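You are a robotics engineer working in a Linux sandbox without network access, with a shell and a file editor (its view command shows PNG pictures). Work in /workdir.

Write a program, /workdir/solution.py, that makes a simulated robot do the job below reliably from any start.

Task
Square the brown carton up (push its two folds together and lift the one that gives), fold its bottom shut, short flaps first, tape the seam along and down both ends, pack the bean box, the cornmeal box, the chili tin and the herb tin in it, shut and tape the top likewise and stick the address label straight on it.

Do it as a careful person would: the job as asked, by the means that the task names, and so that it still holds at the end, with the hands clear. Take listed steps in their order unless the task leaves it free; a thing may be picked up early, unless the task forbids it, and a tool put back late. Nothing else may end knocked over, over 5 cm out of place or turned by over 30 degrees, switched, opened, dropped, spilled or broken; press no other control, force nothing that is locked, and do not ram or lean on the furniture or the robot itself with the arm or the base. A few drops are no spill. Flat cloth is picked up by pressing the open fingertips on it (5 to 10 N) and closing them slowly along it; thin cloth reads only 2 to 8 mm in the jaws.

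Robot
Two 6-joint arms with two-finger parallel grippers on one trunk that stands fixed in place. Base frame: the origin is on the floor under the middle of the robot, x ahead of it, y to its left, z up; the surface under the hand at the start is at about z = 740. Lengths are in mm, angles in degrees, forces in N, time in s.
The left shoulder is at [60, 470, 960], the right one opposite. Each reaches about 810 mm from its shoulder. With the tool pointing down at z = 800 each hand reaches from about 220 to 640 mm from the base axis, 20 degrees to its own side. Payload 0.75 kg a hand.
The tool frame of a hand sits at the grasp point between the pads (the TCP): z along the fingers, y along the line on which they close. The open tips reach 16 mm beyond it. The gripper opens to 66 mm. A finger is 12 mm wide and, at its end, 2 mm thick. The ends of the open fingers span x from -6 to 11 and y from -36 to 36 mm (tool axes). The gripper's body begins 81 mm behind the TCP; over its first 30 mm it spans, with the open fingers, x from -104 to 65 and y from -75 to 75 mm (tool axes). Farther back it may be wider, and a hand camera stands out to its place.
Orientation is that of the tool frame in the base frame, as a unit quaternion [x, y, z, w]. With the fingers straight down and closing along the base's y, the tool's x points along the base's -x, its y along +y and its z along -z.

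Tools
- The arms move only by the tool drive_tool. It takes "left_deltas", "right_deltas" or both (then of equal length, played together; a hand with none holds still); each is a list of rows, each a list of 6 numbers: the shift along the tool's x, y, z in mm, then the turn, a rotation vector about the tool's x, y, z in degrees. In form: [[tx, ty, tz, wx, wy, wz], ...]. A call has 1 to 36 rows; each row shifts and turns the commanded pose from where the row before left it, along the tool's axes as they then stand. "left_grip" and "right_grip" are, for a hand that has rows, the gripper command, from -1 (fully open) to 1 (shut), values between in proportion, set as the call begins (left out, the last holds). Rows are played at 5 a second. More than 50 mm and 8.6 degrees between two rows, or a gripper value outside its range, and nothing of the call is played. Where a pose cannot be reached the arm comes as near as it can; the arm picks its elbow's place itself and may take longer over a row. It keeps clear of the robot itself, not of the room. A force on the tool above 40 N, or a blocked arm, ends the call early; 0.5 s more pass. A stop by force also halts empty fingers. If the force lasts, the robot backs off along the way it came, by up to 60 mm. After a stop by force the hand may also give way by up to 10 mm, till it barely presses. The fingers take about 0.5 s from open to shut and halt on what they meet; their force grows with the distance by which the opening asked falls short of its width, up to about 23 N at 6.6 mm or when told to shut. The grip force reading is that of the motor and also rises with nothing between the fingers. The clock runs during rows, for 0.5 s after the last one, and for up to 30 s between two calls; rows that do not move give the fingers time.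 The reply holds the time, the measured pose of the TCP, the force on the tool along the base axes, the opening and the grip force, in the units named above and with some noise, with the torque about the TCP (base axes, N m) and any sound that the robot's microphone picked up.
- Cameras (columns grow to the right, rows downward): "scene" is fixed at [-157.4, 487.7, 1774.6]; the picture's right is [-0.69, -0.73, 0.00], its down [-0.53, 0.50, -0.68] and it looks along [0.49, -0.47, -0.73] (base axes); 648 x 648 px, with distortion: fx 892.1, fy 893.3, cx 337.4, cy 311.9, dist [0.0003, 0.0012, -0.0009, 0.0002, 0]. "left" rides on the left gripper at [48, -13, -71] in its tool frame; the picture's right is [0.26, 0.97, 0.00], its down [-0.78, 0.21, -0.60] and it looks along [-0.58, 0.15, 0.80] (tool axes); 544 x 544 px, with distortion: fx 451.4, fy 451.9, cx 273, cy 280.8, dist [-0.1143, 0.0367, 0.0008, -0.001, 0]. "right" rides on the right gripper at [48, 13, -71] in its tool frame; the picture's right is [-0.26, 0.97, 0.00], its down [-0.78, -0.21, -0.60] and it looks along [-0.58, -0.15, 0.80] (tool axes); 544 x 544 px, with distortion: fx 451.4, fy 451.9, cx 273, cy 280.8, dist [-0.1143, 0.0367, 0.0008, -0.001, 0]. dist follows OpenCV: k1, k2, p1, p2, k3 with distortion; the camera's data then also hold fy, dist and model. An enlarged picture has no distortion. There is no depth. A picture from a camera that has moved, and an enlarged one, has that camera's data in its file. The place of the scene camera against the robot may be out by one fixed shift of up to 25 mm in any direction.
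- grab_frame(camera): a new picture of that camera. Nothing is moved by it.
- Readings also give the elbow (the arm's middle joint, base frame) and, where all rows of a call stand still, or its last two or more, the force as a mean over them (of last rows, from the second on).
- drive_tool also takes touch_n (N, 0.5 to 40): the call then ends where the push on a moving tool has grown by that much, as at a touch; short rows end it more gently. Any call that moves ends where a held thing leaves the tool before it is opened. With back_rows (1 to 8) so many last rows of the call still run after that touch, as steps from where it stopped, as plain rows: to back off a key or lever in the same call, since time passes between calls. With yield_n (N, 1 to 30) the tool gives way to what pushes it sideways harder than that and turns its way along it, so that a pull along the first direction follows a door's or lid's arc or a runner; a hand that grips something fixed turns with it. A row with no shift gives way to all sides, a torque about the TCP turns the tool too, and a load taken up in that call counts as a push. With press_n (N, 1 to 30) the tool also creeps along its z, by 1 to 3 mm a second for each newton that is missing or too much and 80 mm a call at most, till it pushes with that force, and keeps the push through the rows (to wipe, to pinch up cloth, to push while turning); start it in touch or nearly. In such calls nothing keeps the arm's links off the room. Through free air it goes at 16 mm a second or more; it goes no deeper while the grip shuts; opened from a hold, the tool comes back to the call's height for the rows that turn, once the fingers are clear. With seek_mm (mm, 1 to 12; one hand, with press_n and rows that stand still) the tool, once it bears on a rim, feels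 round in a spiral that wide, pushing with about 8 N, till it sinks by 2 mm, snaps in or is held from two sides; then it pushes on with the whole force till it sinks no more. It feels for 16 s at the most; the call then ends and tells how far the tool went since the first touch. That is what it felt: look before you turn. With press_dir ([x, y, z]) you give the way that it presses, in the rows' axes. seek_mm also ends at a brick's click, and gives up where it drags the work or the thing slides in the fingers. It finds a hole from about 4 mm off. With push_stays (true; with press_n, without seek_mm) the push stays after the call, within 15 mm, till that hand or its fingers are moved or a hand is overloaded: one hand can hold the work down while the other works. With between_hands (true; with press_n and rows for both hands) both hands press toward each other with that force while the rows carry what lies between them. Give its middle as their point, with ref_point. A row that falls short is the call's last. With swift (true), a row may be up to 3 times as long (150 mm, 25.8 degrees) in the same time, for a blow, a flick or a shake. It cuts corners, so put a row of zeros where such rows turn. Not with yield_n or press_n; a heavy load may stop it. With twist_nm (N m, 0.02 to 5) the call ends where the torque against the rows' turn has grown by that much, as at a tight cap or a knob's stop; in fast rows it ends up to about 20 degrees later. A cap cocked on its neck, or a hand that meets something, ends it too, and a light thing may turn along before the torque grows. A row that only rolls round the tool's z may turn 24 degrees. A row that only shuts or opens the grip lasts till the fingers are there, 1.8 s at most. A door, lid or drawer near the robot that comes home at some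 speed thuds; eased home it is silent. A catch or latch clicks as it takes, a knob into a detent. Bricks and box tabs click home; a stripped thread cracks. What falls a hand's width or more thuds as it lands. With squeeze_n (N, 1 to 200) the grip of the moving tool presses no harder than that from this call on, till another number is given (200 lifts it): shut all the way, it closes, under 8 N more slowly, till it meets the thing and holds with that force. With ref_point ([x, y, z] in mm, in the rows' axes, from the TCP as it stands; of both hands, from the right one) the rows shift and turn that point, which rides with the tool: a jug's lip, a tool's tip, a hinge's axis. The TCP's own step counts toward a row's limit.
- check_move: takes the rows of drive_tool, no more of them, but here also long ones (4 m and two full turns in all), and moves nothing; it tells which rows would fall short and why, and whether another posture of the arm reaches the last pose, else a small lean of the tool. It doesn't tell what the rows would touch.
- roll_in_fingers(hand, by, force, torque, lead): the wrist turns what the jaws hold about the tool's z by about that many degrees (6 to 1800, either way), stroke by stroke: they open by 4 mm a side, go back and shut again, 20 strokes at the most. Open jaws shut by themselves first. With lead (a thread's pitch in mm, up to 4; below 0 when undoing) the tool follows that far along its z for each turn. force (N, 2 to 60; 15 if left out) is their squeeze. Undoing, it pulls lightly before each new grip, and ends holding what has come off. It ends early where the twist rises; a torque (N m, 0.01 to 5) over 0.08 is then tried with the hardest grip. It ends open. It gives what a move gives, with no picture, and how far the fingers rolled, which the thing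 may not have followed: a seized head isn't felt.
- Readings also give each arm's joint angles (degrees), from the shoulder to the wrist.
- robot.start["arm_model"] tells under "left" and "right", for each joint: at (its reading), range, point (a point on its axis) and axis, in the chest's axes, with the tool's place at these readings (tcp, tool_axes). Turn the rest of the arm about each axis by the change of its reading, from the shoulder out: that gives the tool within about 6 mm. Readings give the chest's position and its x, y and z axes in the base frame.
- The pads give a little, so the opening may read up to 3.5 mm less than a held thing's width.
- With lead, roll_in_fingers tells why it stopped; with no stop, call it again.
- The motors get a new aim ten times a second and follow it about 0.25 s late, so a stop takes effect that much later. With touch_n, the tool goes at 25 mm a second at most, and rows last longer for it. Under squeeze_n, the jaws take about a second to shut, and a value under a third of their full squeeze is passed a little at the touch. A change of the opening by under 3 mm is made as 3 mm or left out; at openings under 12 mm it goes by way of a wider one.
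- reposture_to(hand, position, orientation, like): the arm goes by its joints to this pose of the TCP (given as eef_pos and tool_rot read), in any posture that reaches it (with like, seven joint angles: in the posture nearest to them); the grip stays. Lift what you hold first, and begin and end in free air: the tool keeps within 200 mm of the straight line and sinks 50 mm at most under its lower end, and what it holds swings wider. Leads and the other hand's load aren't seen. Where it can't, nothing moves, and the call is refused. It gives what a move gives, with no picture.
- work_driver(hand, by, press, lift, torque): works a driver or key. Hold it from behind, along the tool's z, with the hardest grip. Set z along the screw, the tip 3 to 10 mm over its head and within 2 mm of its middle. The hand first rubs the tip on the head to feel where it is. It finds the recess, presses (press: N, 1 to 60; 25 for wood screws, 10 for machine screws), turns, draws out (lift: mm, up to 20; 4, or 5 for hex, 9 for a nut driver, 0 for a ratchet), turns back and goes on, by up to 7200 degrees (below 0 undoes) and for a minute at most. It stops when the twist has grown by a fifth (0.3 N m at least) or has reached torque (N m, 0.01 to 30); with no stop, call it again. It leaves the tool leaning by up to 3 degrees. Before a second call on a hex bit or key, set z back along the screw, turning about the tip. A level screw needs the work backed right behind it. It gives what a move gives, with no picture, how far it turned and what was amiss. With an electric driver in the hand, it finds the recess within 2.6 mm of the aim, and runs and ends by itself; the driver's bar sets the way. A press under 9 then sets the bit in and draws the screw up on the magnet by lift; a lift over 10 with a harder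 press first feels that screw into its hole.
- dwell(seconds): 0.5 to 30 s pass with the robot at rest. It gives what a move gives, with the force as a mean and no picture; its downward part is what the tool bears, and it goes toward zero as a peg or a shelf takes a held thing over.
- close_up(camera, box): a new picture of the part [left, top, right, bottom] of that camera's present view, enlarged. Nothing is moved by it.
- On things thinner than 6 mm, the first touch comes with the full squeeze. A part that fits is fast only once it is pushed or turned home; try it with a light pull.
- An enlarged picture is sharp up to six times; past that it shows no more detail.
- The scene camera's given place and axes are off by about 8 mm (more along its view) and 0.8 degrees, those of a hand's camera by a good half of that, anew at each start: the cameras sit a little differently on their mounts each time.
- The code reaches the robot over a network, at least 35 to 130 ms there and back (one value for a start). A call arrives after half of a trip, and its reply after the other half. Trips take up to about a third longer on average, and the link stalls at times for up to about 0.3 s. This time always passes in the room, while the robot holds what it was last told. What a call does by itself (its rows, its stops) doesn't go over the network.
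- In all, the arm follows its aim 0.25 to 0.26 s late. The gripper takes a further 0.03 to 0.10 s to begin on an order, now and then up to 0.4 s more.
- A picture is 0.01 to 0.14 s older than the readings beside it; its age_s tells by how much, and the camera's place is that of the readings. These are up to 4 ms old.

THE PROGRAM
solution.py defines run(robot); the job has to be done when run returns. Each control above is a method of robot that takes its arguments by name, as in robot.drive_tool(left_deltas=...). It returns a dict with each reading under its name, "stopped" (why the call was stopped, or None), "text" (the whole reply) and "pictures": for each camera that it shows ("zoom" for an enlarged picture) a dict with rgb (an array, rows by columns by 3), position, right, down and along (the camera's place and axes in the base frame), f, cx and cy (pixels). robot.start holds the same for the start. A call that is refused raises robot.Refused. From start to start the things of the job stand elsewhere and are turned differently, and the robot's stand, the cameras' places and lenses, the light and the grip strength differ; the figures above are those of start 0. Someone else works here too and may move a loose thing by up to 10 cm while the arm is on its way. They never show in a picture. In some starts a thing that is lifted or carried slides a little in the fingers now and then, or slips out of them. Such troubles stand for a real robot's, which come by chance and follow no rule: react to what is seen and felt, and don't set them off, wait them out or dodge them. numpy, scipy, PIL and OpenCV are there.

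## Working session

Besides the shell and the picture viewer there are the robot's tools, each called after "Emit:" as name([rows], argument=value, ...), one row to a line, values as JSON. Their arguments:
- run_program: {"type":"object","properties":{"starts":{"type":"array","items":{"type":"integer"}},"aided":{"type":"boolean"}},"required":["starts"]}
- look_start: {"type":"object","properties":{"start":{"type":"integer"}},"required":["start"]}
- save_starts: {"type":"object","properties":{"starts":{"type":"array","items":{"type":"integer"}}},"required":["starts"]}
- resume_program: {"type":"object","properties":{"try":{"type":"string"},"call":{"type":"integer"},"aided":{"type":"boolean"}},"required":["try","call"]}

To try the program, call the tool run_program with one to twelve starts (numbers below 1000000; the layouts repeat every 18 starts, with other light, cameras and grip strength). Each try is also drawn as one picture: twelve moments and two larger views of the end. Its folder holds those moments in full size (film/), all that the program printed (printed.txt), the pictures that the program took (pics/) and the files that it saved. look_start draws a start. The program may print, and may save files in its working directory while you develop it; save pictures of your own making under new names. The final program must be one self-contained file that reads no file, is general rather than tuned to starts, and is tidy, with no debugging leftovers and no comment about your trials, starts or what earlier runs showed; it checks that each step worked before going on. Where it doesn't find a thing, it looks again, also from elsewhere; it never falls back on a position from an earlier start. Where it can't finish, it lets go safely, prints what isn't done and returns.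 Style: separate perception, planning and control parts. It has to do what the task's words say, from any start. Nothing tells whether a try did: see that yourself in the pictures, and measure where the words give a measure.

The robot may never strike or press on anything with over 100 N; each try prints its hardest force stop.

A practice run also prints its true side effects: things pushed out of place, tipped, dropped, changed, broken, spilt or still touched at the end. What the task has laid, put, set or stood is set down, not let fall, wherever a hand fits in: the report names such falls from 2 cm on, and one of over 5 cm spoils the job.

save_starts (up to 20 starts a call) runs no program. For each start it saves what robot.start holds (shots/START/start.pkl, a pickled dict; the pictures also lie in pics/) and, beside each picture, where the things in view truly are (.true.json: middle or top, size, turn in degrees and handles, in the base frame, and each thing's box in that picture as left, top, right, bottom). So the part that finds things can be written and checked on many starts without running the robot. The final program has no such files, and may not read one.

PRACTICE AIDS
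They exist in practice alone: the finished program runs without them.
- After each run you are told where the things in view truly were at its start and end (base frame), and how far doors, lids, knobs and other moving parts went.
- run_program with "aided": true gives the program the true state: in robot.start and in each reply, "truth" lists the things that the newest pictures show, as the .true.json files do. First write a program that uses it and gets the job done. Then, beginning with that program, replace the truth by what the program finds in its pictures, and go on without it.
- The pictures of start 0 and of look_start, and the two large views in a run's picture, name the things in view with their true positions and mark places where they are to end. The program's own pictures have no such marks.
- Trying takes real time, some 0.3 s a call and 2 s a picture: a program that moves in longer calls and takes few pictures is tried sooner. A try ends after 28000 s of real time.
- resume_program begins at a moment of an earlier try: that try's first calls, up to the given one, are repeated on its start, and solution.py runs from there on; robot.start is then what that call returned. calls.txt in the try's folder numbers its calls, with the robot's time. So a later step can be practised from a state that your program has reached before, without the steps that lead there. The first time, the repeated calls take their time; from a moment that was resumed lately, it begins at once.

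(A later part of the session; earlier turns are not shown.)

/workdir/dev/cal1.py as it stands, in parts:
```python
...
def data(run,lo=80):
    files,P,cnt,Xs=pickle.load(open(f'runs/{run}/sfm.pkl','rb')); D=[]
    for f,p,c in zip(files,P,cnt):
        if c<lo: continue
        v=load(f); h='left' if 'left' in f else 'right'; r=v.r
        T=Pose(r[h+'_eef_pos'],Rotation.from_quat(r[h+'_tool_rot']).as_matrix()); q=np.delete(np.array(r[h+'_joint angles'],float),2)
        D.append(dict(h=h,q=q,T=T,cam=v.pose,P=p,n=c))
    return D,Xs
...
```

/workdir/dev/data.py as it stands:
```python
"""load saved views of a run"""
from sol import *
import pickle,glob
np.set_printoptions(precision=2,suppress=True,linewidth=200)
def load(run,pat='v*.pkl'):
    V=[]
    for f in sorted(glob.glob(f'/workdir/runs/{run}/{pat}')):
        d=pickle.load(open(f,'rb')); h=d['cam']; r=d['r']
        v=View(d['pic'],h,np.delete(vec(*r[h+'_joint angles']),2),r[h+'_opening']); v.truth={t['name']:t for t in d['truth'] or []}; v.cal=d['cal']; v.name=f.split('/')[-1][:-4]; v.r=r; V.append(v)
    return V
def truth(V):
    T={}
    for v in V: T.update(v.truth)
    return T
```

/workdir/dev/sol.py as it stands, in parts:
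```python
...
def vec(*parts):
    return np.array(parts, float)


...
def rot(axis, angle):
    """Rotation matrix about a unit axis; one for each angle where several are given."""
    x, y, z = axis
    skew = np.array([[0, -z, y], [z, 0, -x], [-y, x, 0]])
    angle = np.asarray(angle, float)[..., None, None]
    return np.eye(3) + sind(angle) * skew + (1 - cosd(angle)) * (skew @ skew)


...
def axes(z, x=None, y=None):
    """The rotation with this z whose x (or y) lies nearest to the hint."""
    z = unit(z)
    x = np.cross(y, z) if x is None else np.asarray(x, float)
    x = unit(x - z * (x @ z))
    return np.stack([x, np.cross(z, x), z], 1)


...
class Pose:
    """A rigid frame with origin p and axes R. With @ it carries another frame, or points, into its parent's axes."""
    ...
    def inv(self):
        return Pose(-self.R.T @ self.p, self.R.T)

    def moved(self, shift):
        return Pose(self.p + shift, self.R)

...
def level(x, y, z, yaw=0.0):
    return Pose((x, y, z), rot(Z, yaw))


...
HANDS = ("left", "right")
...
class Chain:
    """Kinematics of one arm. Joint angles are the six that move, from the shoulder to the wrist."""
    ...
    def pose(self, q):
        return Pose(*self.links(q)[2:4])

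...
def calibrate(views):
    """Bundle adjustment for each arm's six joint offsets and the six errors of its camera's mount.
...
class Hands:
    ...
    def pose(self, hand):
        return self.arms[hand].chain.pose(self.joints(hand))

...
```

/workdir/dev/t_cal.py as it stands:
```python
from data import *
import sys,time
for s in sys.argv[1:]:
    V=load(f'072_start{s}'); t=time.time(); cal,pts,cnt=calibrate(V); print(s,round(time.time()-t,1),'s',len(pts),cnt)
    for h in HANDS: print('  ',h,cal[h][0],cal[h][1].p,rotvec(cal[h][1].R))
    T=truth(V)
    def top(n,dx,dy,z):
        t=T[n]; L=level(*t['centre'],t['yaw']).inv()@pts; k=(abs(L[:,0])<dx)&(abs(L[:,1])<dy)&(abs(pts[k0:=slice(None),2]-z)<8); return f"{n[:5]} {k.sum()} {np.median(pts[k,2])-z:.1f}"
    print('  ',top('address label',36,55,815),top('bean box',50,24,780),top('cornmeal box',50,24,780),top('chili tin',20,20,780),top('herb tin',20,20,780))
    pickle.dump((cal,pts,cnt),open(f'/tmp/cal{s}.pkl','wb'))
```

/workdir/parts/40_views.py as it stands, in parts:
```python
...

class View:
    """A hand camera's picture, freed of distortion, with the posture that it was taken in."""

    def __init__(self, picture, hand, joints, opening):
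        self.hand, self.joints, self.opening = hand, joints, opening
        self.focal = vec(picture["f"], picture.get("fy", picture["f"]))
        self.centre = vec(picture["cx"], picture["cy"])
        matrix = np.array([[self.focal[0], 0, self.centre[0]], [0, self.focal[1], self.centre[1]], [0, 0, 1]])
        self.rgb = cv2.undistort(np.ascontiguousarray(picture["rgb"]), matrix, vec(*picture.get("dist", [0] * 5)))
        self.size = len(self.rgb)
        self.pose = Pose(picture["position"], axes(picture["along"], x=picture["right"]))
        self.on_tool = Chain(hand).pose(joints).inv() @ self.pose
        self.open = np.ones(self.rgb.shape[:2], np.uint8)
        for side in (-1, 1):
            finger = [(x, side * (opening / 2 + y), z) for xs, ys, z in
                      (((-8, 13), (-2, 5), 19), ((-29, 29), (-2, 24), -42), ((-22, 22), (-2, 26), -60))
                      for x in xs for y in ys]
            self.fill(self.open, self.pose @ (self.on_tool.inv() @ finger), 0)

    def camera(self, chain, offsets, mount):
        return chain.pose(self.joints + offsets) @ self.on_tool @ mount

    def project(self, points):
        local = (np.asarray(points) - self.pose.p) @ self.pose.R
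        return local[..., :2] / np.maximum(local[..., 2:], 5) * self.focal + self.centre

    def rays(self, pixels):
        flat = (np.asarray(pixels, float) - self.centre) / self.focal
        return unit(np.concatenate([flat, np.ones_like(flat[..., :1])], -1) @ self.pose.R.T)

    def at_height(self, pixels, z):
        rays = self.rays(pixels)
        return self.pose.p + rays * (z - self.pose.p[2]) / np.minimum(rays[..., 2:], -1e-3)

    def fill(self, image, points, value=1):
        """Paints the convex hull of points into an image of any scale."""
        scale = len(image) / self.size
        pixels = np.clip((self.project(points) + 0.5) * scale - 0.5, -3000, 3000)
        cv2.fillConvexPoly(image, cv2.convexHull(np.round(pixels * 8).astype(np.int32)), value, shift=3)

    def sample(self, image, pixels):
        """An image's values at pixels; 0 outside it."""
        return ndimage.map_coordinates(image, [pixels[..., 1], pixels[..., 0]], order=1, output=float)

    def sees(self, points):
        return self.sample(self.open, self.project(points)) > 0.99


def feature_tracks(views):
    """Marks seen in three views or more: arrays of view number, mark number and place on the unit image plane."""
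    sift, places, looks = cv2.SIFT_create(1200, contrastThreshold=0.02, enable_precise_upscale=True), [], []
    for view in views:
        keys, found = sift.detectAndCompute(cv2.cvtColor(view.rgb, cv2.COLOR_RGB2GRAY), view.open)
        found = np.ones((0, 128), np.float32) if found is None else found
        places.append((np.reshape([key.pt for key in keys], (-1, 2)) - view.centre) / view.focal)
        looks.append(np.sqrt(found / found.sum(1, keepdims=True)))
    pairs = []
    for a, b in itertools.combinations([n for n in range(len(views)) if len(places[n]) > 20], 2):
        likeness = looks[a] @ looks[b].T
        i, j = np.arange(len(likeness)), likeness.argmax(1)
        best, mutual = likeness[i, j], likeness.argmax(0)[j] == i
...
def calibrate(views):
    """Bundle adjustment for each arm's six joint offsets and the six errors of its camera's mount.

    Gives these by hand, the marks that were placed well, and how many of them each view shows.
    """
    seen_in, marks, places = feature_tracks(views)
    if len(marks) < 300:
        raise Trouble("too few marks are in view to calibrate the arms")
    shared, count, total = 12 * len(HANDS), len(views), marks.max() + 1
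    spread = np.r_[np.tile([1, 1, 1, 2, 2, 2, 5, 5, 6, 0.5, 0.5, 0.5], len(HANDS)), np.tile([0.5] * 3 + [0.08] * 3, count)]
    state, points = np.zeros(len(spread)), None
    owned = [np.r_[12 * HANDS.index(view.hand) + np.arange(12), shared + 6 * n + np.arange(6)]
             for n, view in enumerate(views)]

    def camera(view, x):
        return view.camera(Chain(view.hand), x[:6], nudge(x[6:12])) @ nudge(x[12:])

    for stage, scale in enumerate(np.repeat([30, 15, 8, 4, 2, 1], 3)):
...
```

View /workdir/pics/a.jpg

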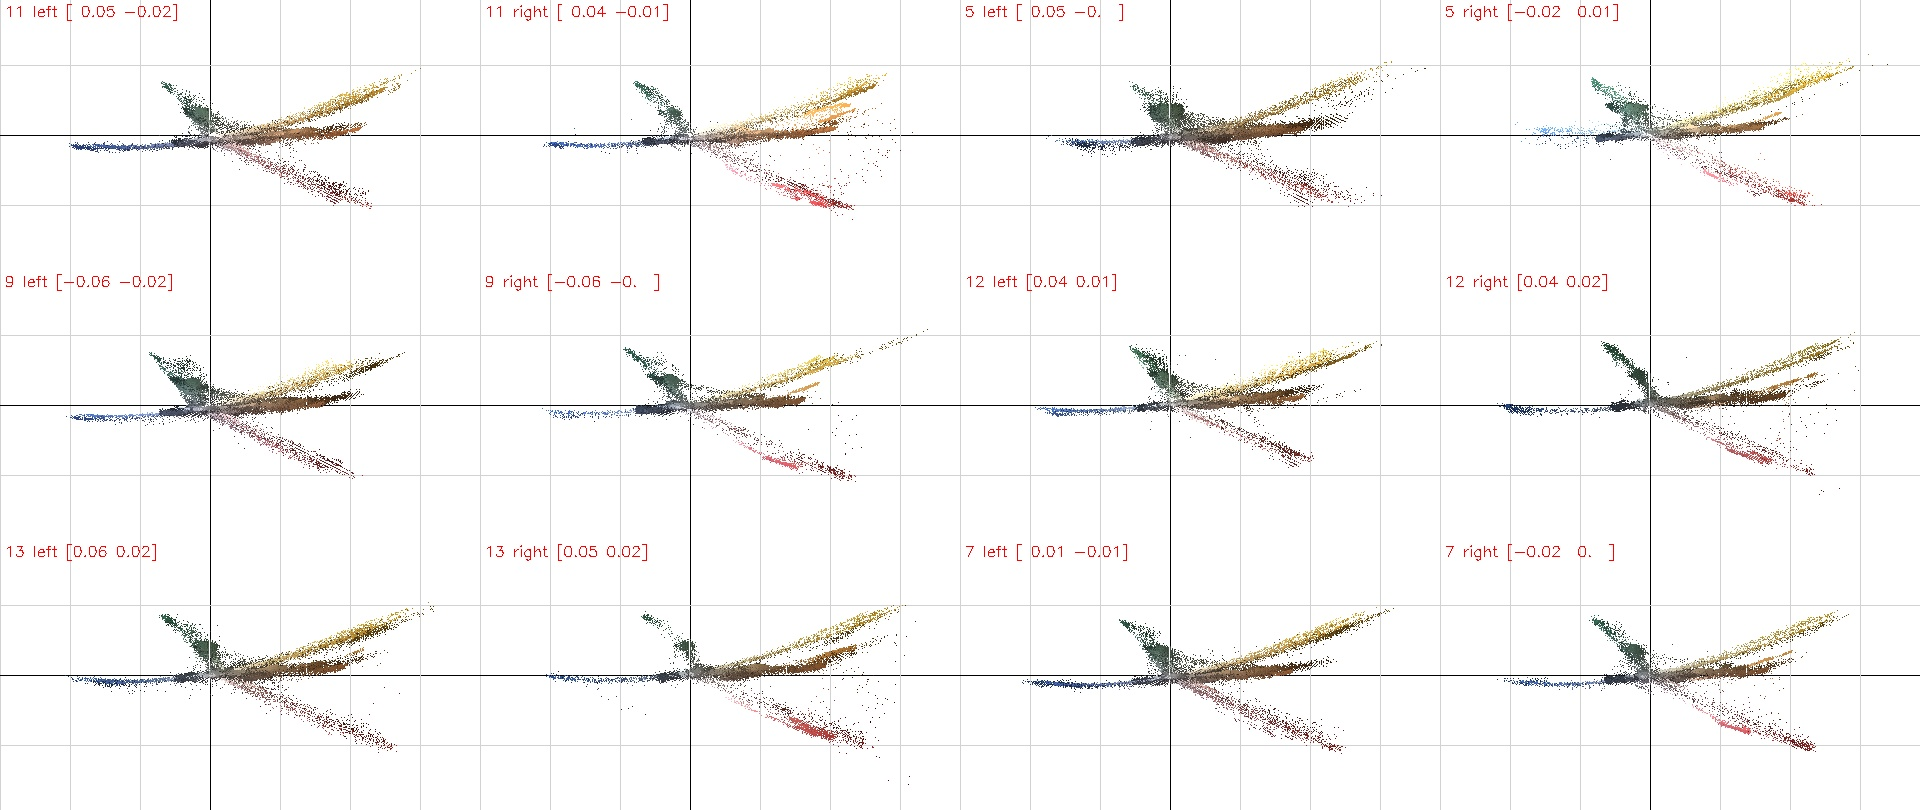

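```bash
cd /workdir && python3 - <<'E'
s=open('parts/40_views.py').read()
a=s.index('class View:'); b=s.index('    def project(self')
s=s[:a]+'''class View:
    """A hand camera's picture, freed of distortion, with the posture that it was taken in."""

    HUES = {"brown": (5, 0.42, 0.8), "yellow": (17, 0.7, 4), "red": (-24, 0.55, 1.5), "blue": (183, 0.6, 1.5),
            "green": (130, 0.3, 1)}

    def __init__(self, picture, hand, joints, opening):
        self.hand, self.joints, self.opening = hand, joints, opening
        self.focal = vec(picture["f"], picture.get("fy", picture["f"]))
        self.centre = vec(picture["cx"], picture["cy"])
        matrix = np.array([[self.focal[0], 0, self.centre[0]], [0, self.focal[1], self.centre[1]], [0, 0, 1]])
        self.rgb = cv2.undistort(np.ascontiguousarray(picture["rgb"]), matrix, vec(*picture.get("dist", [0] * 5)))
        self.size, self.cast, self.tints = len(self.rgb), np.zeros(2), {}
        camera = Pose(picture["position"], axes(picture["along"], x=picture["right"]))
        self.on_tool = Chain(hand).pose(joints).inv() @ camera
        self.place(Chain(hand).pose(joints), Pose(), 3)

    def place(self, tool, mount, margin=1):
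        """Sets the camera's frame from the tool's, and marks what the fingers leave open."""
        self.pose = tool @ self.on_tool @ mount
        self.open = np.ones(self.rgb.shape[:2], np.float32)
        for side in (-1, 1):
            finger = [(x + sign * margin, side * (self.opening / 2 + y), z + margin) for xs, ys, z in
                      (((-5, 11), (-margin, 4), 17), ((-27, 27), (-margin, 23), -42), ((-20, 20), (-margin, 25), -60))
                      for x, sign in zip(xs, (-1, 1)) for y in ys]
            self.fill(self.open, tool @ finger, 0)

    def camera(self, chain, offsets, mount):
        return chain.pose(self.joints + offsets) @ self.on_tool @ mount

    def chroma(self):
        """Warmth and greenness of each pixel, less the camera's cast."""
        red, green, blue = np.moveaxis(np.log(cv2.GaussianBlur(self.rgb.astype(np.float32), (0, 0), 0.7) + 8), 2, 0)
        return np.stack([red - blue, green - (red + blue) / 2], 2) - self.cast

    def tint(self, name):
        """How much of a hue, or of brightness, each pixel has, from 0 to 1."""
        if name not in self.tints:
            if name == "bright":
                strength = self.rgb.min(2) / np.percentile(self.rgb.min(2), 99)
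            else:
                angle, full, purity = self.HUES[name]
                along, across = np.moveaxis(self.chroma() @ rot(Z, angle)[:2, :2], 2, 0)
                strength = (along - purity * np.abs(across)) / full
            self.tints[name] = np.clip(strength, 0, 1).astype(np.float32)
        return self.tints[name]

'''+s[b:]
s=s.replace('''cv2.COLOR_RGB2GRAY), view.open)''','''cv2.COLOR_RGB2GRAY), view.open.astype(np.uint8))''')
s=s.replace('np.tile([1, 1, 1, 2, 2, 2, 5, 5, 6, 0.5, 0.5, 0.5]','np.tile([1.2, 0.7, 0.7, 2.5, 1, 4, 4, 4, 6, 0.4, 0.4, 0.4]')
open('parts/40_views.py','w').write(s)
E
./build; cat >> dev/data.py <<'E'
def survey(s):
    """calibrated survey views of run 072"""
    V=load(f'072_start{s}'); cal,pts,cnt=pickle.load(open(f'/tmp/cal{s}.pkl','rb'))
    dz=np.median(pts[abs(pts[:,2]-781)<9,2])-780; pts=pts-Z*dz
    for h in HANDS:
        cast=np.median([np.median(v.chroma()[v.open>0],0) for v in V if v.hand==h],0)
        for v in V:
            if v.hand==h: v.cast=cast; v.place(Chain(h).pose(v.joints+cal[h][0]).moved(-Z*dz),cal[h][1])
    return V,truth(V),pts,dz
E
./py dev/t_cal.py 11 5 9 12 13 7 | grep -v "^[0-9]" ; cat > /tmp/a.py <<'E'
from data import *
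rows=[]
for s in (11,12):
    V,T,pts,dz=survey(s); print(dz,[ (k,T[k].get('size')) for k in T if 'carton' not in k] if s==11 else ''); I=[]
    for n,z,k,c in (('bean box',780,3,(0,0)),('cornmeal box',780,3,(0,0)),('chili tin',780,5,(0,0)),('herb tin',780,5,(0,0)),('address label',815.5,2,(0,0)),('red tape gun',785,1.2,(0,0))):
        F=level(*T[n]['centre'][:2],z,T[n]['yaw']); g=(np.arange(380)-190)/k; G=np.stack([*np.meshgrid(g,-g),np.zeros((380,380))],-1); P=F@G; A=[]
        for v in V:
            u=v.project(P); m=v.sample(v.open,u)>.99
            if m.mean()>.3: A.append(np.where(m[...,None],np.stack([v.sample(v.rgb[...,c],u) for c in range(3)],-1),np.nan))
        im=np.nan_to_num(np.nanmedian(A,0)).astype(np.uint8).copy()
        for t in np.arange(-200,200,10): cv2.line(im,(int(190+t*k),186),(int(190+t*k),194),(255,0,255)); cv2.line(im,(186,int(190+t*k)),(194,int(190+t*k)),(255,0,255))
        I.append(im)
    rows+=[np.hstack(I[:3]),np.hstack(I[3:])]
cv2.imwrite('pics/a.jpg',np.hstack([np.vstack(rows[:2]),np.vstack(rows[2:])])[:,:,::-1],[1,92])
E
./py /tmp/a.py 2>&1 | grep -v -i warn
```

```text
   left [-0.42 -0.64  0.26  1.07 -0.05 -0.37] [ 3.62  0.17 -9.  ] [-0.32  0.28  0.17]
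   right [ 0.58  0.01 -0.66 -1.76  0.6  -1.9 ] [-0.42  0.31 -1.02] [-0.39 -0.19 -0.16]
   addre 188 4.6 bean  171 3.3 cornm 101 4.2 chili 28 2.4 herb  51 3.2
   left [ 0.74  0.15  0.08 -1.86  0.19 -6.37] [ 2.49  1.19 -0.64] [ 0.02 -0.31 -0.16]
   right [-0.05  0.07 -0.19 -0.38  1.47 -3.49] [-1.98 -2.67  3.79] [0.11 0.16 0.13]
   addre 105 0.4 bean  4 0.5 cornm 56 -0.3 chili 6 -0.3 herb  33 -0.2
   left [-1.09 -0.37  0.57  3.02 -0.64  3.65] [-4.51  5.81 -5.08] [-0.04  0.08  0.04]
   right [-1.38 -0.43  0.27  4.05 -0.5  -6.96] [-1.63 -4.18  1.06] [0.43 0.18 0.06]
   addre 111 1.5 bean  48 1.2 cornm 123 1.0 chili 21 1.6 herb  52 1.5
   left [ 0.35  0.17 -0.59 -0.7   0.18  0.73] [-0.04  1.67 -0.03] [0.09 0.44 0.32]
   right [-0.27 -0.02 -0.    0.82 -0.58 -2.63] [-1.17 -1.94  2.59] [0.03 0.27 0.14]
   addre 124 2.3 bean  48 1.3 cornm 119 1.5 chili 0 nan herb  34 1.7
   left [ 2.17  0.72 -0.62 -4.96 -0.5   4.47] [ 1.77  2.8  -2.67] [-0.4  -0.03 -0.11]
   right [-1.18  0.03  0.17  2.34  1.55  1.63] [ 0.   -0.14  6.29] [0.   0.22 0.19]
   addre 62 -1.0 bean  76 -0.1 cornm 88 -0.7 chili 5 0.2 herb  13 -0.6
   left [-1.   -0.59  0.43  2.63 -0.91 -0.11] [-1.79  1.35 -1.71] [-0.23  0.34  0.25]
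   right [-0.13 -0.11 -0.27  0.3  -0.12  2.18] [  1.57   1.66 -12.99] [-0.14  0.39  0.3 ]
   addre 135 3.8 bean  140 2.3 cornm 122 2.9 chili 37 3.4 herb  48 3.1
  im=np.nan_to_num(np.nanmedian(A,0)).astype(np.uint8).copy()
3.438762349071567 [('bean box', [105.0, 50.0, 40.0]), ('cornmeal box', [105.0, 50.0, 40.0]), ('chili tin', [50.0, 50.0, 40.0]), ('herb tin', [50.0, 50.0, 40.0]), ('address label', [76.0, 114.0, 0.0]), ('red tape gun', [307.0, 125.0, 58.0]), ('label feeder', [120.0, 118.0, 75.0]), ('wooden tray', [210.0, 210.0, 25.0]), ('leaflet', [420.0, 193.0, 265.0])]
1.488909737215863 
numpy/_core/fromnumeric.py:3860: RuntimeWarning: Mean of empty slice.
  return _methods._mean(a, axis=axis, dtype=dtype,
numpy/_core/_methods.py:144: RuntimeWarning: invalid value encountered in scalar divide
  ret = ret.dtype.type(ret / rcount)
```

View /workdir/pics/a.jpg

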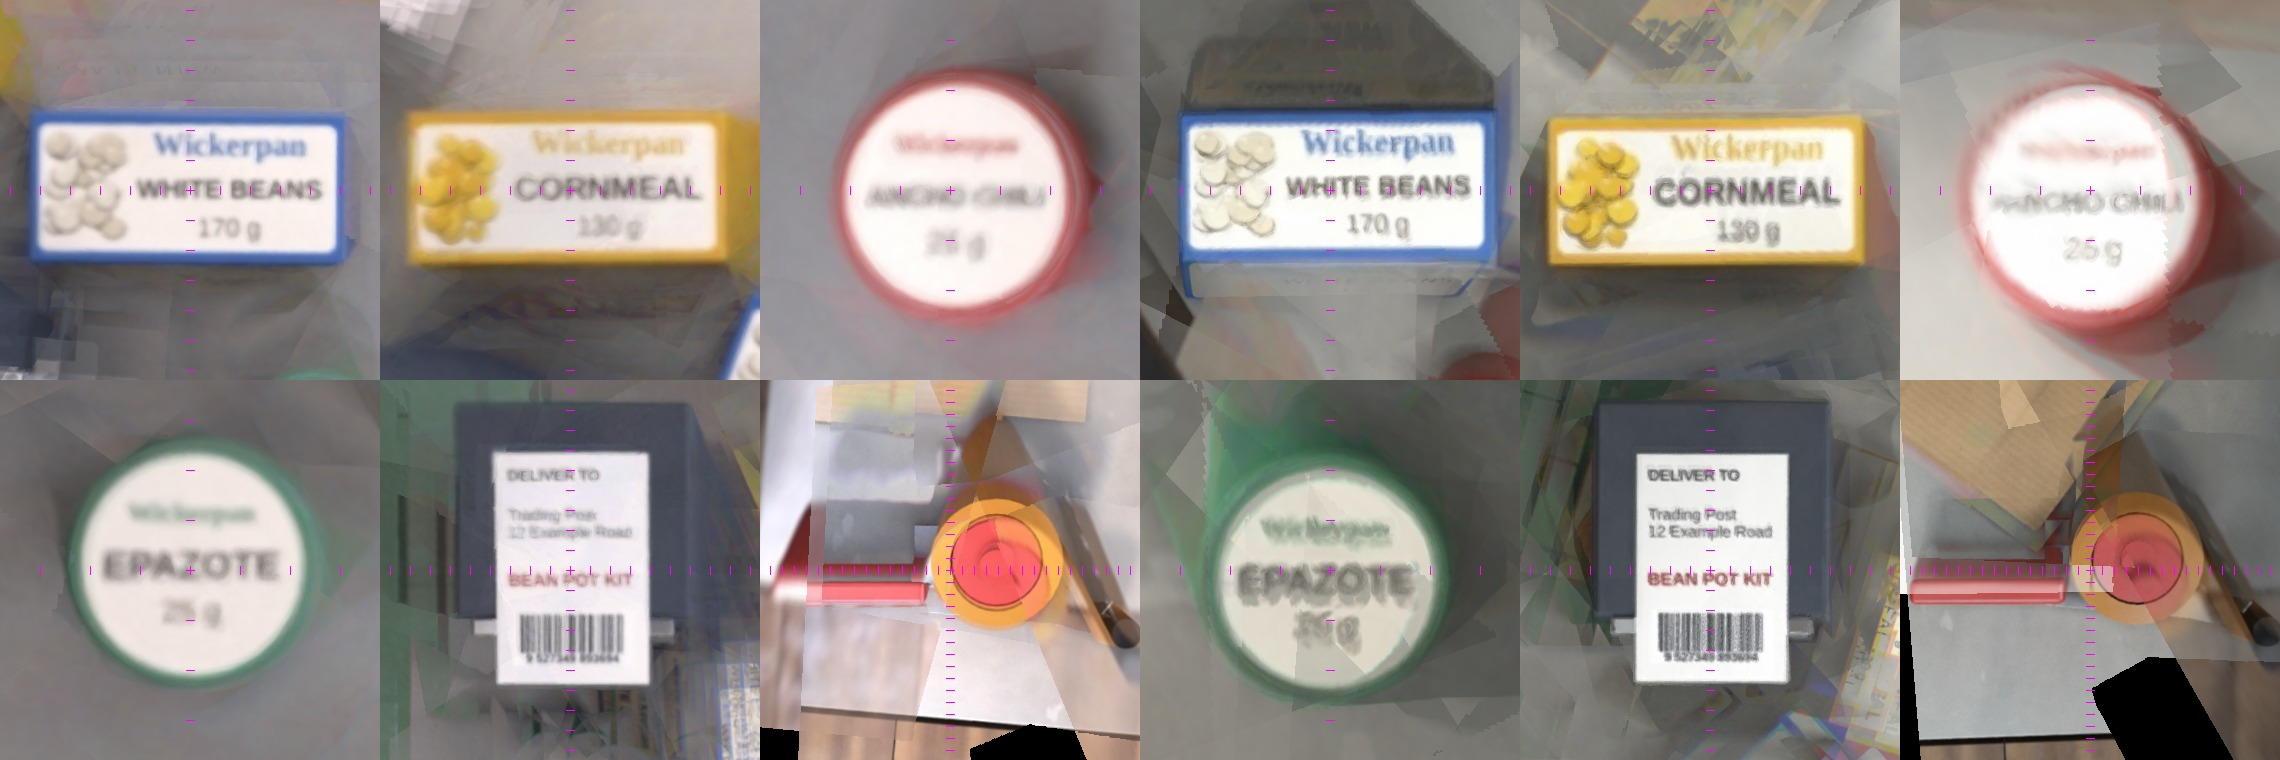

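```bash
cd /workdir
ls runs/020_start11 runs/026_start11 | head -30; for r in 016 020 023 026; do echo == $r; cut -c1-150 runs/${r}_start11/log.txt | head -48; done
```

```text
runs/020_start11:
calls.txt
film
film.png
hist.pkl
loads.pkl
log.txt
pics
printed.txt
solution.py
v01_scene.pkl
v01_scene.png
v02_scene.pkl
v02_scene.png
v03_scene.pkl
v03_scene.png
v04_scene.pkl
v04_scene.png
v05_scene.pkl
v05_scene.png
v06_scene.pkl
v06_scene.png
v07_scene.pkl
v07_scene.png

runs/026_start11:
calls.txt
film
film.png
hist.pkl
== 016
#1 l [374. -13. 883.] e [-0.3 -1.  -0.6] [ 1. -1. -0.] F [-3.  6.  1.] M [0.06, 0.02, -0.05] op 66.1 q [54 41 62  8 64 51]
#1 r [ 373. -354.  883.] e [-1.7  0.2 -1. ] [1. 0. 0.] F [ 3.  0. -1.] M [-0.01, 0.03, 0.05] op 66.1 q [ 11   3 123  19  52  -1]
#2 l [374. -12. 790.] e [-0.8 -0.6  0.5] [ 1. -0. -0.] F [ 1. -1.  2.] M [0.05, 0.02, 0.02] op 66.1 q [54 48 67 10 52 48]
#2 r [ 374. -353.  789.] e [-1.   1.1  0.4] [1. 0. 0.] F [1. 0. 1.] M [-0.01, 0.02, 0.0] op 66.1 q [ 11  17 127  28  35 -12]
#4 l [373. -11. 762.] e [-1.5  0.7 12.6] [ 1. -0. -0.] F [-1.  1.  0.] M [-0.03, -0.08, 0.0] op 65.8 q [54 51 67 10 49 47]
    {'stopped': "stopped in row 15 (left hand): the force on the tool changed by as much as was asked; t
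#5 r [ 375. -352.  767.] e [ 0.5  2.  17.6] [ 1. -0. -0.] F [1. 1. 1.] M [-0.06, -0.04, 0.09] op 65.8 q [ 11  21 127  31  31 -16]
    {'stopped': "stopped in row 15 (right hand): the force on the tool changed by as much as was asked; 
737.9065741327951 742.0091196820772
#6 l [371. -11. 771.] e [-3.1  0.6 -6.2] [ 1.  0. -0.] F [ 4. -4. -2.] M [0.01, -0.07, -0.05] op 66.1 q [54 50 67 11 51 47]
#6 r [ 371. -355.  784.] e [-3.1 -0.7 -2.4] [-0.  1.  0.] F [-0. -1. -4.] M [-0.02, -0.05, 0.02] op 66.1 q [ 11  18 127  26  34 -10]
== 020
#7 l [375. -17. 766.] e [ 0.6 -1.1  1.7] [-0.  0.  0.] F [-3.  4.  2.] M [0.03, 0.04, -0.01] op 66.1 q [54 51 66 11 50 47]
#7 r [ 373. -349.  776.] e [-1.5 -0.9  0.4] [-0.  0.  0.] F [-3. -1.  1.] M [-0.01, 0.02, 0.08] op 66.1 q [ 12  20 126  27  33 -10]
#8 l [375. -16. 763.] e [ 1.3 -1.   0.6] [-0. -0. -0.] F [ 0. -0.  1.] M [-0.04, -0.01, -0.02] op 66.1 q [54 51 66 11 49 47]
#8 r [ 374. -349.  775.] e [-2.2 -1.3 -0.7] [-0.  0.  0.] F [-4. -1.  1.] M [-0.01, 0.02, 0.08] op 66.1 q [ 12  20 126  27  33 -10]
#9 l [374. -15. 762.] e [ 1.  -0.3 -1.4] [ 0. -0.  0.] F [ 3. -4.  1.] M [0.07, 0.02, -0.02] op 65.8 q [54 51 67 11 49 47]
#9 r [ 375. -348.  776.] e [-2.  -1.  -1.1] [-0.  0.  0.] F [-3. -1.  0.] M [-0.02, -0.03, 0.02] op 66.1 q [ 12  20 126  27  33 -10]
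#10 l [376. -24. 764.] e [3.2 2.6 1.2] [0. 0. 0.] F [-4.  8.  3.] M [0.04, -0.04, 0.0] op 66.1 q [54 53 62 11 52 48]
#10 r [ 376. -340.  775.] e [-1.2 -4.8 -1.5] [-0.  0. -0.] F [-3. -3.  1.] M [-0.02, 0.0, -0.01] op 66.1 q [ 14  20 125  26  33  -8]
#11 l [380. -26. 764.] e [ 6.4 10.9  0.5] [1. 0. 0.] F [-7. 15.  7.] M [0.3, 0.07, 0.0] op 66.1 q [54 54 60 10 54 49]
#11 r [ 378. -340.  775.] e [  1.2 -15.4  -1.6] [-1.  1. -1.] F [ -5. -11.   5.] M [-0.34, -0.01, -0.03] op 66.1 q [ 14  21 125  26  33  -6]
#12 r [ 378. -339.  793.] e [  1.  -16.3  -4.1] [-1.  1. -1.] F [ 0. -9. -3.] M [-0.15, -0.04, -0.02] op 66.1 q [ 14  18 125  23  36  -3]
   ANG 2.0 [375.0, -107.0, 747.0] 3 [377.6   2.4   2.6] [ 374.2 -367.4   27.1]
#14 l [383. -26. 763.] e [14.9 18.3  0.1] [2. 0. 1.] F [-8. 21.  9.] M [0.43, 0.06, 0.01] op 66.1 q [54 55 58  9 55 51]
#14 r [ 382. -338.  793.] e [  5.1 -26.7  -4.1] [-1.  1. -2.] F [ -3. -16.   2.] M [-0.33, 0.0, -0.03] op 66.1 q [ 14  18 124  22  35  -1]
   ANG 8.9 [378.0, -108.0, 742.0] 0 [379.5   2.1   2.4] [ 378.  -366.7   27.3]
#16 l [384. -27. 763.] e [18.5 23.8 -0.4] [3. 1. 1.] F [-10.  26.  13.] M [0.63, 0.11, -0.02] op 66.1 q [54 56 56  8 57 51]
#16 r [ 384. -339.  792.] e [  7.3 -35.3  -5. ] [-2.  1. -3.] F [ -3. -21.   3.] M [-0.47, 0.06, 0.02] op 66.1 q [ 14  18 123  22  35   0]
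   ANG 8.6 [379.0, -108.0, 742.0] 0 [381.1   1.8   2.3] [ 379.8 -367.    26.6]
#18 l [387. -28. 763.] e [22.4 28.1 -0.7] [3. 1. 2.] F [-11.  30.  15.] M [0.8, 0.1, -0.04] op 66.1 q [54 57 55  8 58 52]
#18 r [ 387. -339.  791.] e [  9.9 -42.7  -5.7] [-2.  1. -3.] F [ -3. -25.   3.] M [-0.59, 0.06, 0.03] op 66.1 q [ 14  19 123  21  35   1]
   ANG 8.5 [381.0, -109.0, 742.0] 0 [383.4   1.3   2.3] [ 382.2 -367.5   26.1]
#20 l [388. -28. 762.] e [25.  31.9 -0.9] [4. 1. 2.] F [-12.  33.  17.] M [0.88, 0.16, -0.05] op 66.1 q [54 57 53  7 59 52]
#20 r [ 389. -339.  790.] e [ 11.9 -48.5  -6.4] [-2.  1. -4.] F [ -3. -29.   4.] M [-0.62, 0.16, 0.11] op 66.1 q [ 15  19 123  20  35   2]
   ANG 8.4 [383.0, -109.0, 742.0] 0 [384.6   1.3   2.3] [ 383.8 -367.8   25.5]
== 023
#1 l [353.  24. 874.] e [ 0.8  0.3 -0.8] [ 1. -0. -0.] F [1. 0. 2.] M [0.05, -0.01, -0.08] op 0.0 q [50 29 89 23 43 36]
#1 r [ 356. -353.  883.] e [-1.3  1.  -1. ] [ 1.  0. -0.] F [ 3.  1. -1.] M [-0.02, 0.02, -0.01] op 66.1 q [ 12   1 126  19  51   0]
#2 l [353.  25. 769.] e [0.7 1.4 0. ] [ 1. -0.  0.] F [ 0. -0.  2.] M [0.02, 0.04, 0.0] op 0.0 q [50 40 91 32 31 25]
#2 r [ 357. -352.  780.] e [-0.8  2.2  0.7] [1. 0. 0.] F [1. 0. 1.] M [-0.01, 0.03, 0.0] op 66.1 q [ 12  17 130  30  32 -14]
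#3 l [351.  25. 751.] e [-1.4  1.5  5. ] [ 1.  0. -0.] F [-10.  13.  14.] M [0.02, -0.02, 0.03] op 0.0 q [50 42 91 35 29 21]
#3 r [ 357. -353.  766.] e [-0.9  1.4  7.7] [ 1.  0. -0.] F [-9. -7. 35.] M [-1.24, 0.58, -0.07] op 65.5 q [ 11  20 131  33  29 -17]
736.9676619898469 741.1252812528126
#4 l [357.  18. 754.] e [4.4 1.2 2. ] [ 1. -1.  0.] F [-2.  3.  1.] M [-0.01, -0.06, 0.01] op 0.0 q [50 43 90 33 29 23]
#4 r [ 353. -345.  772.] e [-4.3  3.2 -3.1] [1. 1. 0.] F [-1. -0. -2.] M [-0.02, -0.05, -0.01] op 66.1 q [ 13  19 130  30  31 -13]
#5 l [353.  16. 753.] e [ 5.2 -0.1  2.5] [ 0. -1.  0.] F [ 1. -0.  1.] M [-0.07, -0.05, -0.01] op 0.0 q [51 43 90 34 29 23]
#5 r [ 360. -348.  777.] e [-1.5  3.8 -1.2] [1. 0. 0.] F [-0.  0. -3.] M [0.01, -0.08, -0.01] op 66.1 q [ 12  18 129  29  32 -12]
#6 l [353.  17. 752.] e [ 5.3 -0.3  1.9] [ 0. -1.  0.] F [ 2. -2.  5.] M [0.03, 0.06, -0.05] op 0.0 q [51 43 90 35 28 22]
#6 r [ 359. -348.  776.] e [-0.3  4.5 -0.6] [ 1.  0. -0.] F [ 2. -0. -0.] M [0.01, 0.06, -0.02] op 66.1 q [ 12  18 130  31  31 -14]
#7 l [354.  14. 751.] e [7.2 5.6 1.6] [ 1. -0.  0.] F [-6. 12.  9.] M [0.09, 0.0, -0.03] op 0.0 q [51 43 89 32 30 25]
#7 r [ 362. -339.  777.] e [2.6 0.5 0.5] [ 1. -0. -1.] F [-3. -4.  1.] M [-0.06, 0.03, 0.01] op 66.1 q [ 14  18 129  30  31 -11]
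#8 l [356.  13. 752.] e [21.8 18.4 -6.8] [ 2. -0.  2.] F [ 1. 11.  2.] M [0.2, 0.18, -0.13] op 0.0 q [51 43 89 33 29 24]
#8 r [ 362. -339.  777.] e [  5.8 -10.2  -1.7] [ 0. -0. -2.] F [  2. -12.  -2.] M [-0.26, 0.06, -0.09] op 66.1 q [ 14  18 129  30  31 -12]
   ANG 2.0 [374.0, -104.0, 742.0] 0 [353.4   5.9   0.2] [ 359.7 -366.3   11.3]
#10 l [352.  10. 752.] e [ 33.6  38.4 -22.3] [4. 1. 3.] F [ 1. 20. -2.] M [0.41, 0.04, -0.11] op 0.0 q [51 43 89 33 29 23]
#10 r [ 361. -339.  797.] e [  9.6 -29.6  -4.2] [-1. -0. -4.] F [  0. -23.  -0.] M [-0.6, -0.03, -0.09] op 66.1 q [ 14  15 129  28  34  -8]
   ANG 9.9 [371.0, -107.0, 742.0] 0 [349.3   3.    0.2] [ 358.2 -366.    31.8]
#12 l [349.  10. 752.] e [ 7.   6.6 -4.2] [ 1. -0.  0.] F [ 2. -0.  3.] M [0.05, 0.01, -0.07] op 0.0 q [52 43 89 34 29 23]
#12 r [ 358. -298.  876.] e [ 2.3 -6.7 -1.5] [ 0.  0. -0.] F [ 0. -5. -1.] M [-0.14, -0.05, -0.01] op 66.1 q [ 21   5 123  20  48   8]
   ANG 44.6 [368.0, -109.0, 742.0] 0 [346.3   2.4   0.2] [ 355.8 -325.9  110.5]
#14 l [349.  10. 752.] e [ 5.7  7.2 -5.5] [1. 0. 0.] F [ 2. -0.  2.] M [0.06, 0.02, -0.06] op 0.0 q [52 43 89 34 29 23]
#14 r [ 355. -228.  916.] e [ 0.5 -3.   0.2] [ 0.  0. -0.] F [-3. -4.  0.] M [-0.04, -0.03, 0.02] op 66.1 q [ 32   5 113  16  54  22]
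   ANG 76.5 [367.0, -110.0, 743.0] 0 [346.2   2.7   0.3] [ 352.7 -255.6  150. ]
== 026
#28 r [ 373. -147.  871.] e [10.6 -0.1 24.8] [ 2. -2. -0.] F [ -7. -12.  25.] M [0.58, 0.34, 0.28] op 64.4 q [47 25 91 -2 63 48]
   ANG 135.0 [388.0, -179.0, 742.0] 0 [ 370.8 -180.7  114.5]
#30 r [ 361. -239.  912.] e [-1.5  4.7  1.1] [ 1. -0.  0.] F [2. 3. 3.] M [0.09, 0.08, 0.02] op 66.1 q [ 38  11 104  -2  65  39]
   ANG 102.9 [379.0, -199.0, 742.0] 0 [ 358.8 -273.1  156.3]
#32 r [ 362. -244.  936.] e [-0.8  0.  -1.1] [0. 0. 0.] F [-0.  0. -2.] M [0.01, 0.0, -0.03] op 66.1 q [ 38   9 102  -3  71  39]
   ANG 89.4 [379.0, -199.0, 742.0] 0 [ 359.2 -277.9  181.5]
#34 r [ 363. -244.  938.] e [0.2 0.4 0.3] [0. 0. 0.] F [ 0.  0. -2.] M [0.03, -0.05, -0.02] op 66.1 q [ 38   9 102  -2  71  39]
   ANG 89.4 [379.0, -199.0, 742.0] 0 [ 360.3 -277.4  182.8]
#36 r [ 363. -269.  915.] e [0.3 2.9 5.3] [ 1. -0.  0.] F [-3.  0. 12.] M [0.38, 0.2, 0.08] op 65.8 q [ 35   8 108  -2  65  36]
   ANG 90.4 [379.0, -199.0, 742.0] 0 [ 360.4 -302.4  159.6]
#38 r [ 379. -132.  870.] e [16.7 -2.8 59. ] [ 4. -3. -1.] F [5. 4. 2.] M [0.07, 0.04, -0.06] op 66.1 q [47 26 89 -2 61 49]
    {'stopped': 'stopped in row 26 (right hand): the force on the tool passed its limit at 41 N (the rea
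   ANG 135.0 [392.0, -166.0, 742.0] 0 [ 377.2 -164.7  112.8]
#40 r [ 379. -131.  870.] e [ 16.5  99.8 -37.5] [ 4. -4. -1.] F [0. 0. 4.] M [0.1, 0.08, 0.05] op 65.8 q [48 26 89 -3 61 50]
    {'stopped': 'stopped in row 7 (right hand): the force on the tool passed its limit at 44 N (the read
   ANG 135.0 [392.0, -165.0, 742.0] 0 [ 377.1 -164.3  113.1]
#42 r [ 361. -220.  925.] e [-2.8  1.1 -3.4] [ 0.  0. -0.] F [ 4.  4. -1.] M [0.05, 0.01, -0.08] op 66.1 q [ 41  12 100  -2  69  42]
#43 r [ 361. -232.  932.] e [-1.1 -0.7 -2.9] [ 0.  0. -0.] F [ 3.  3. -0.] M [0.0, -0.01, -0.01] op 66.1 q [ 39  11 100  -2  71  40]
   ANG 92.3 [386.0, -174.0, 742.0] 0 [ 358.8 -265.8  177. ]
```

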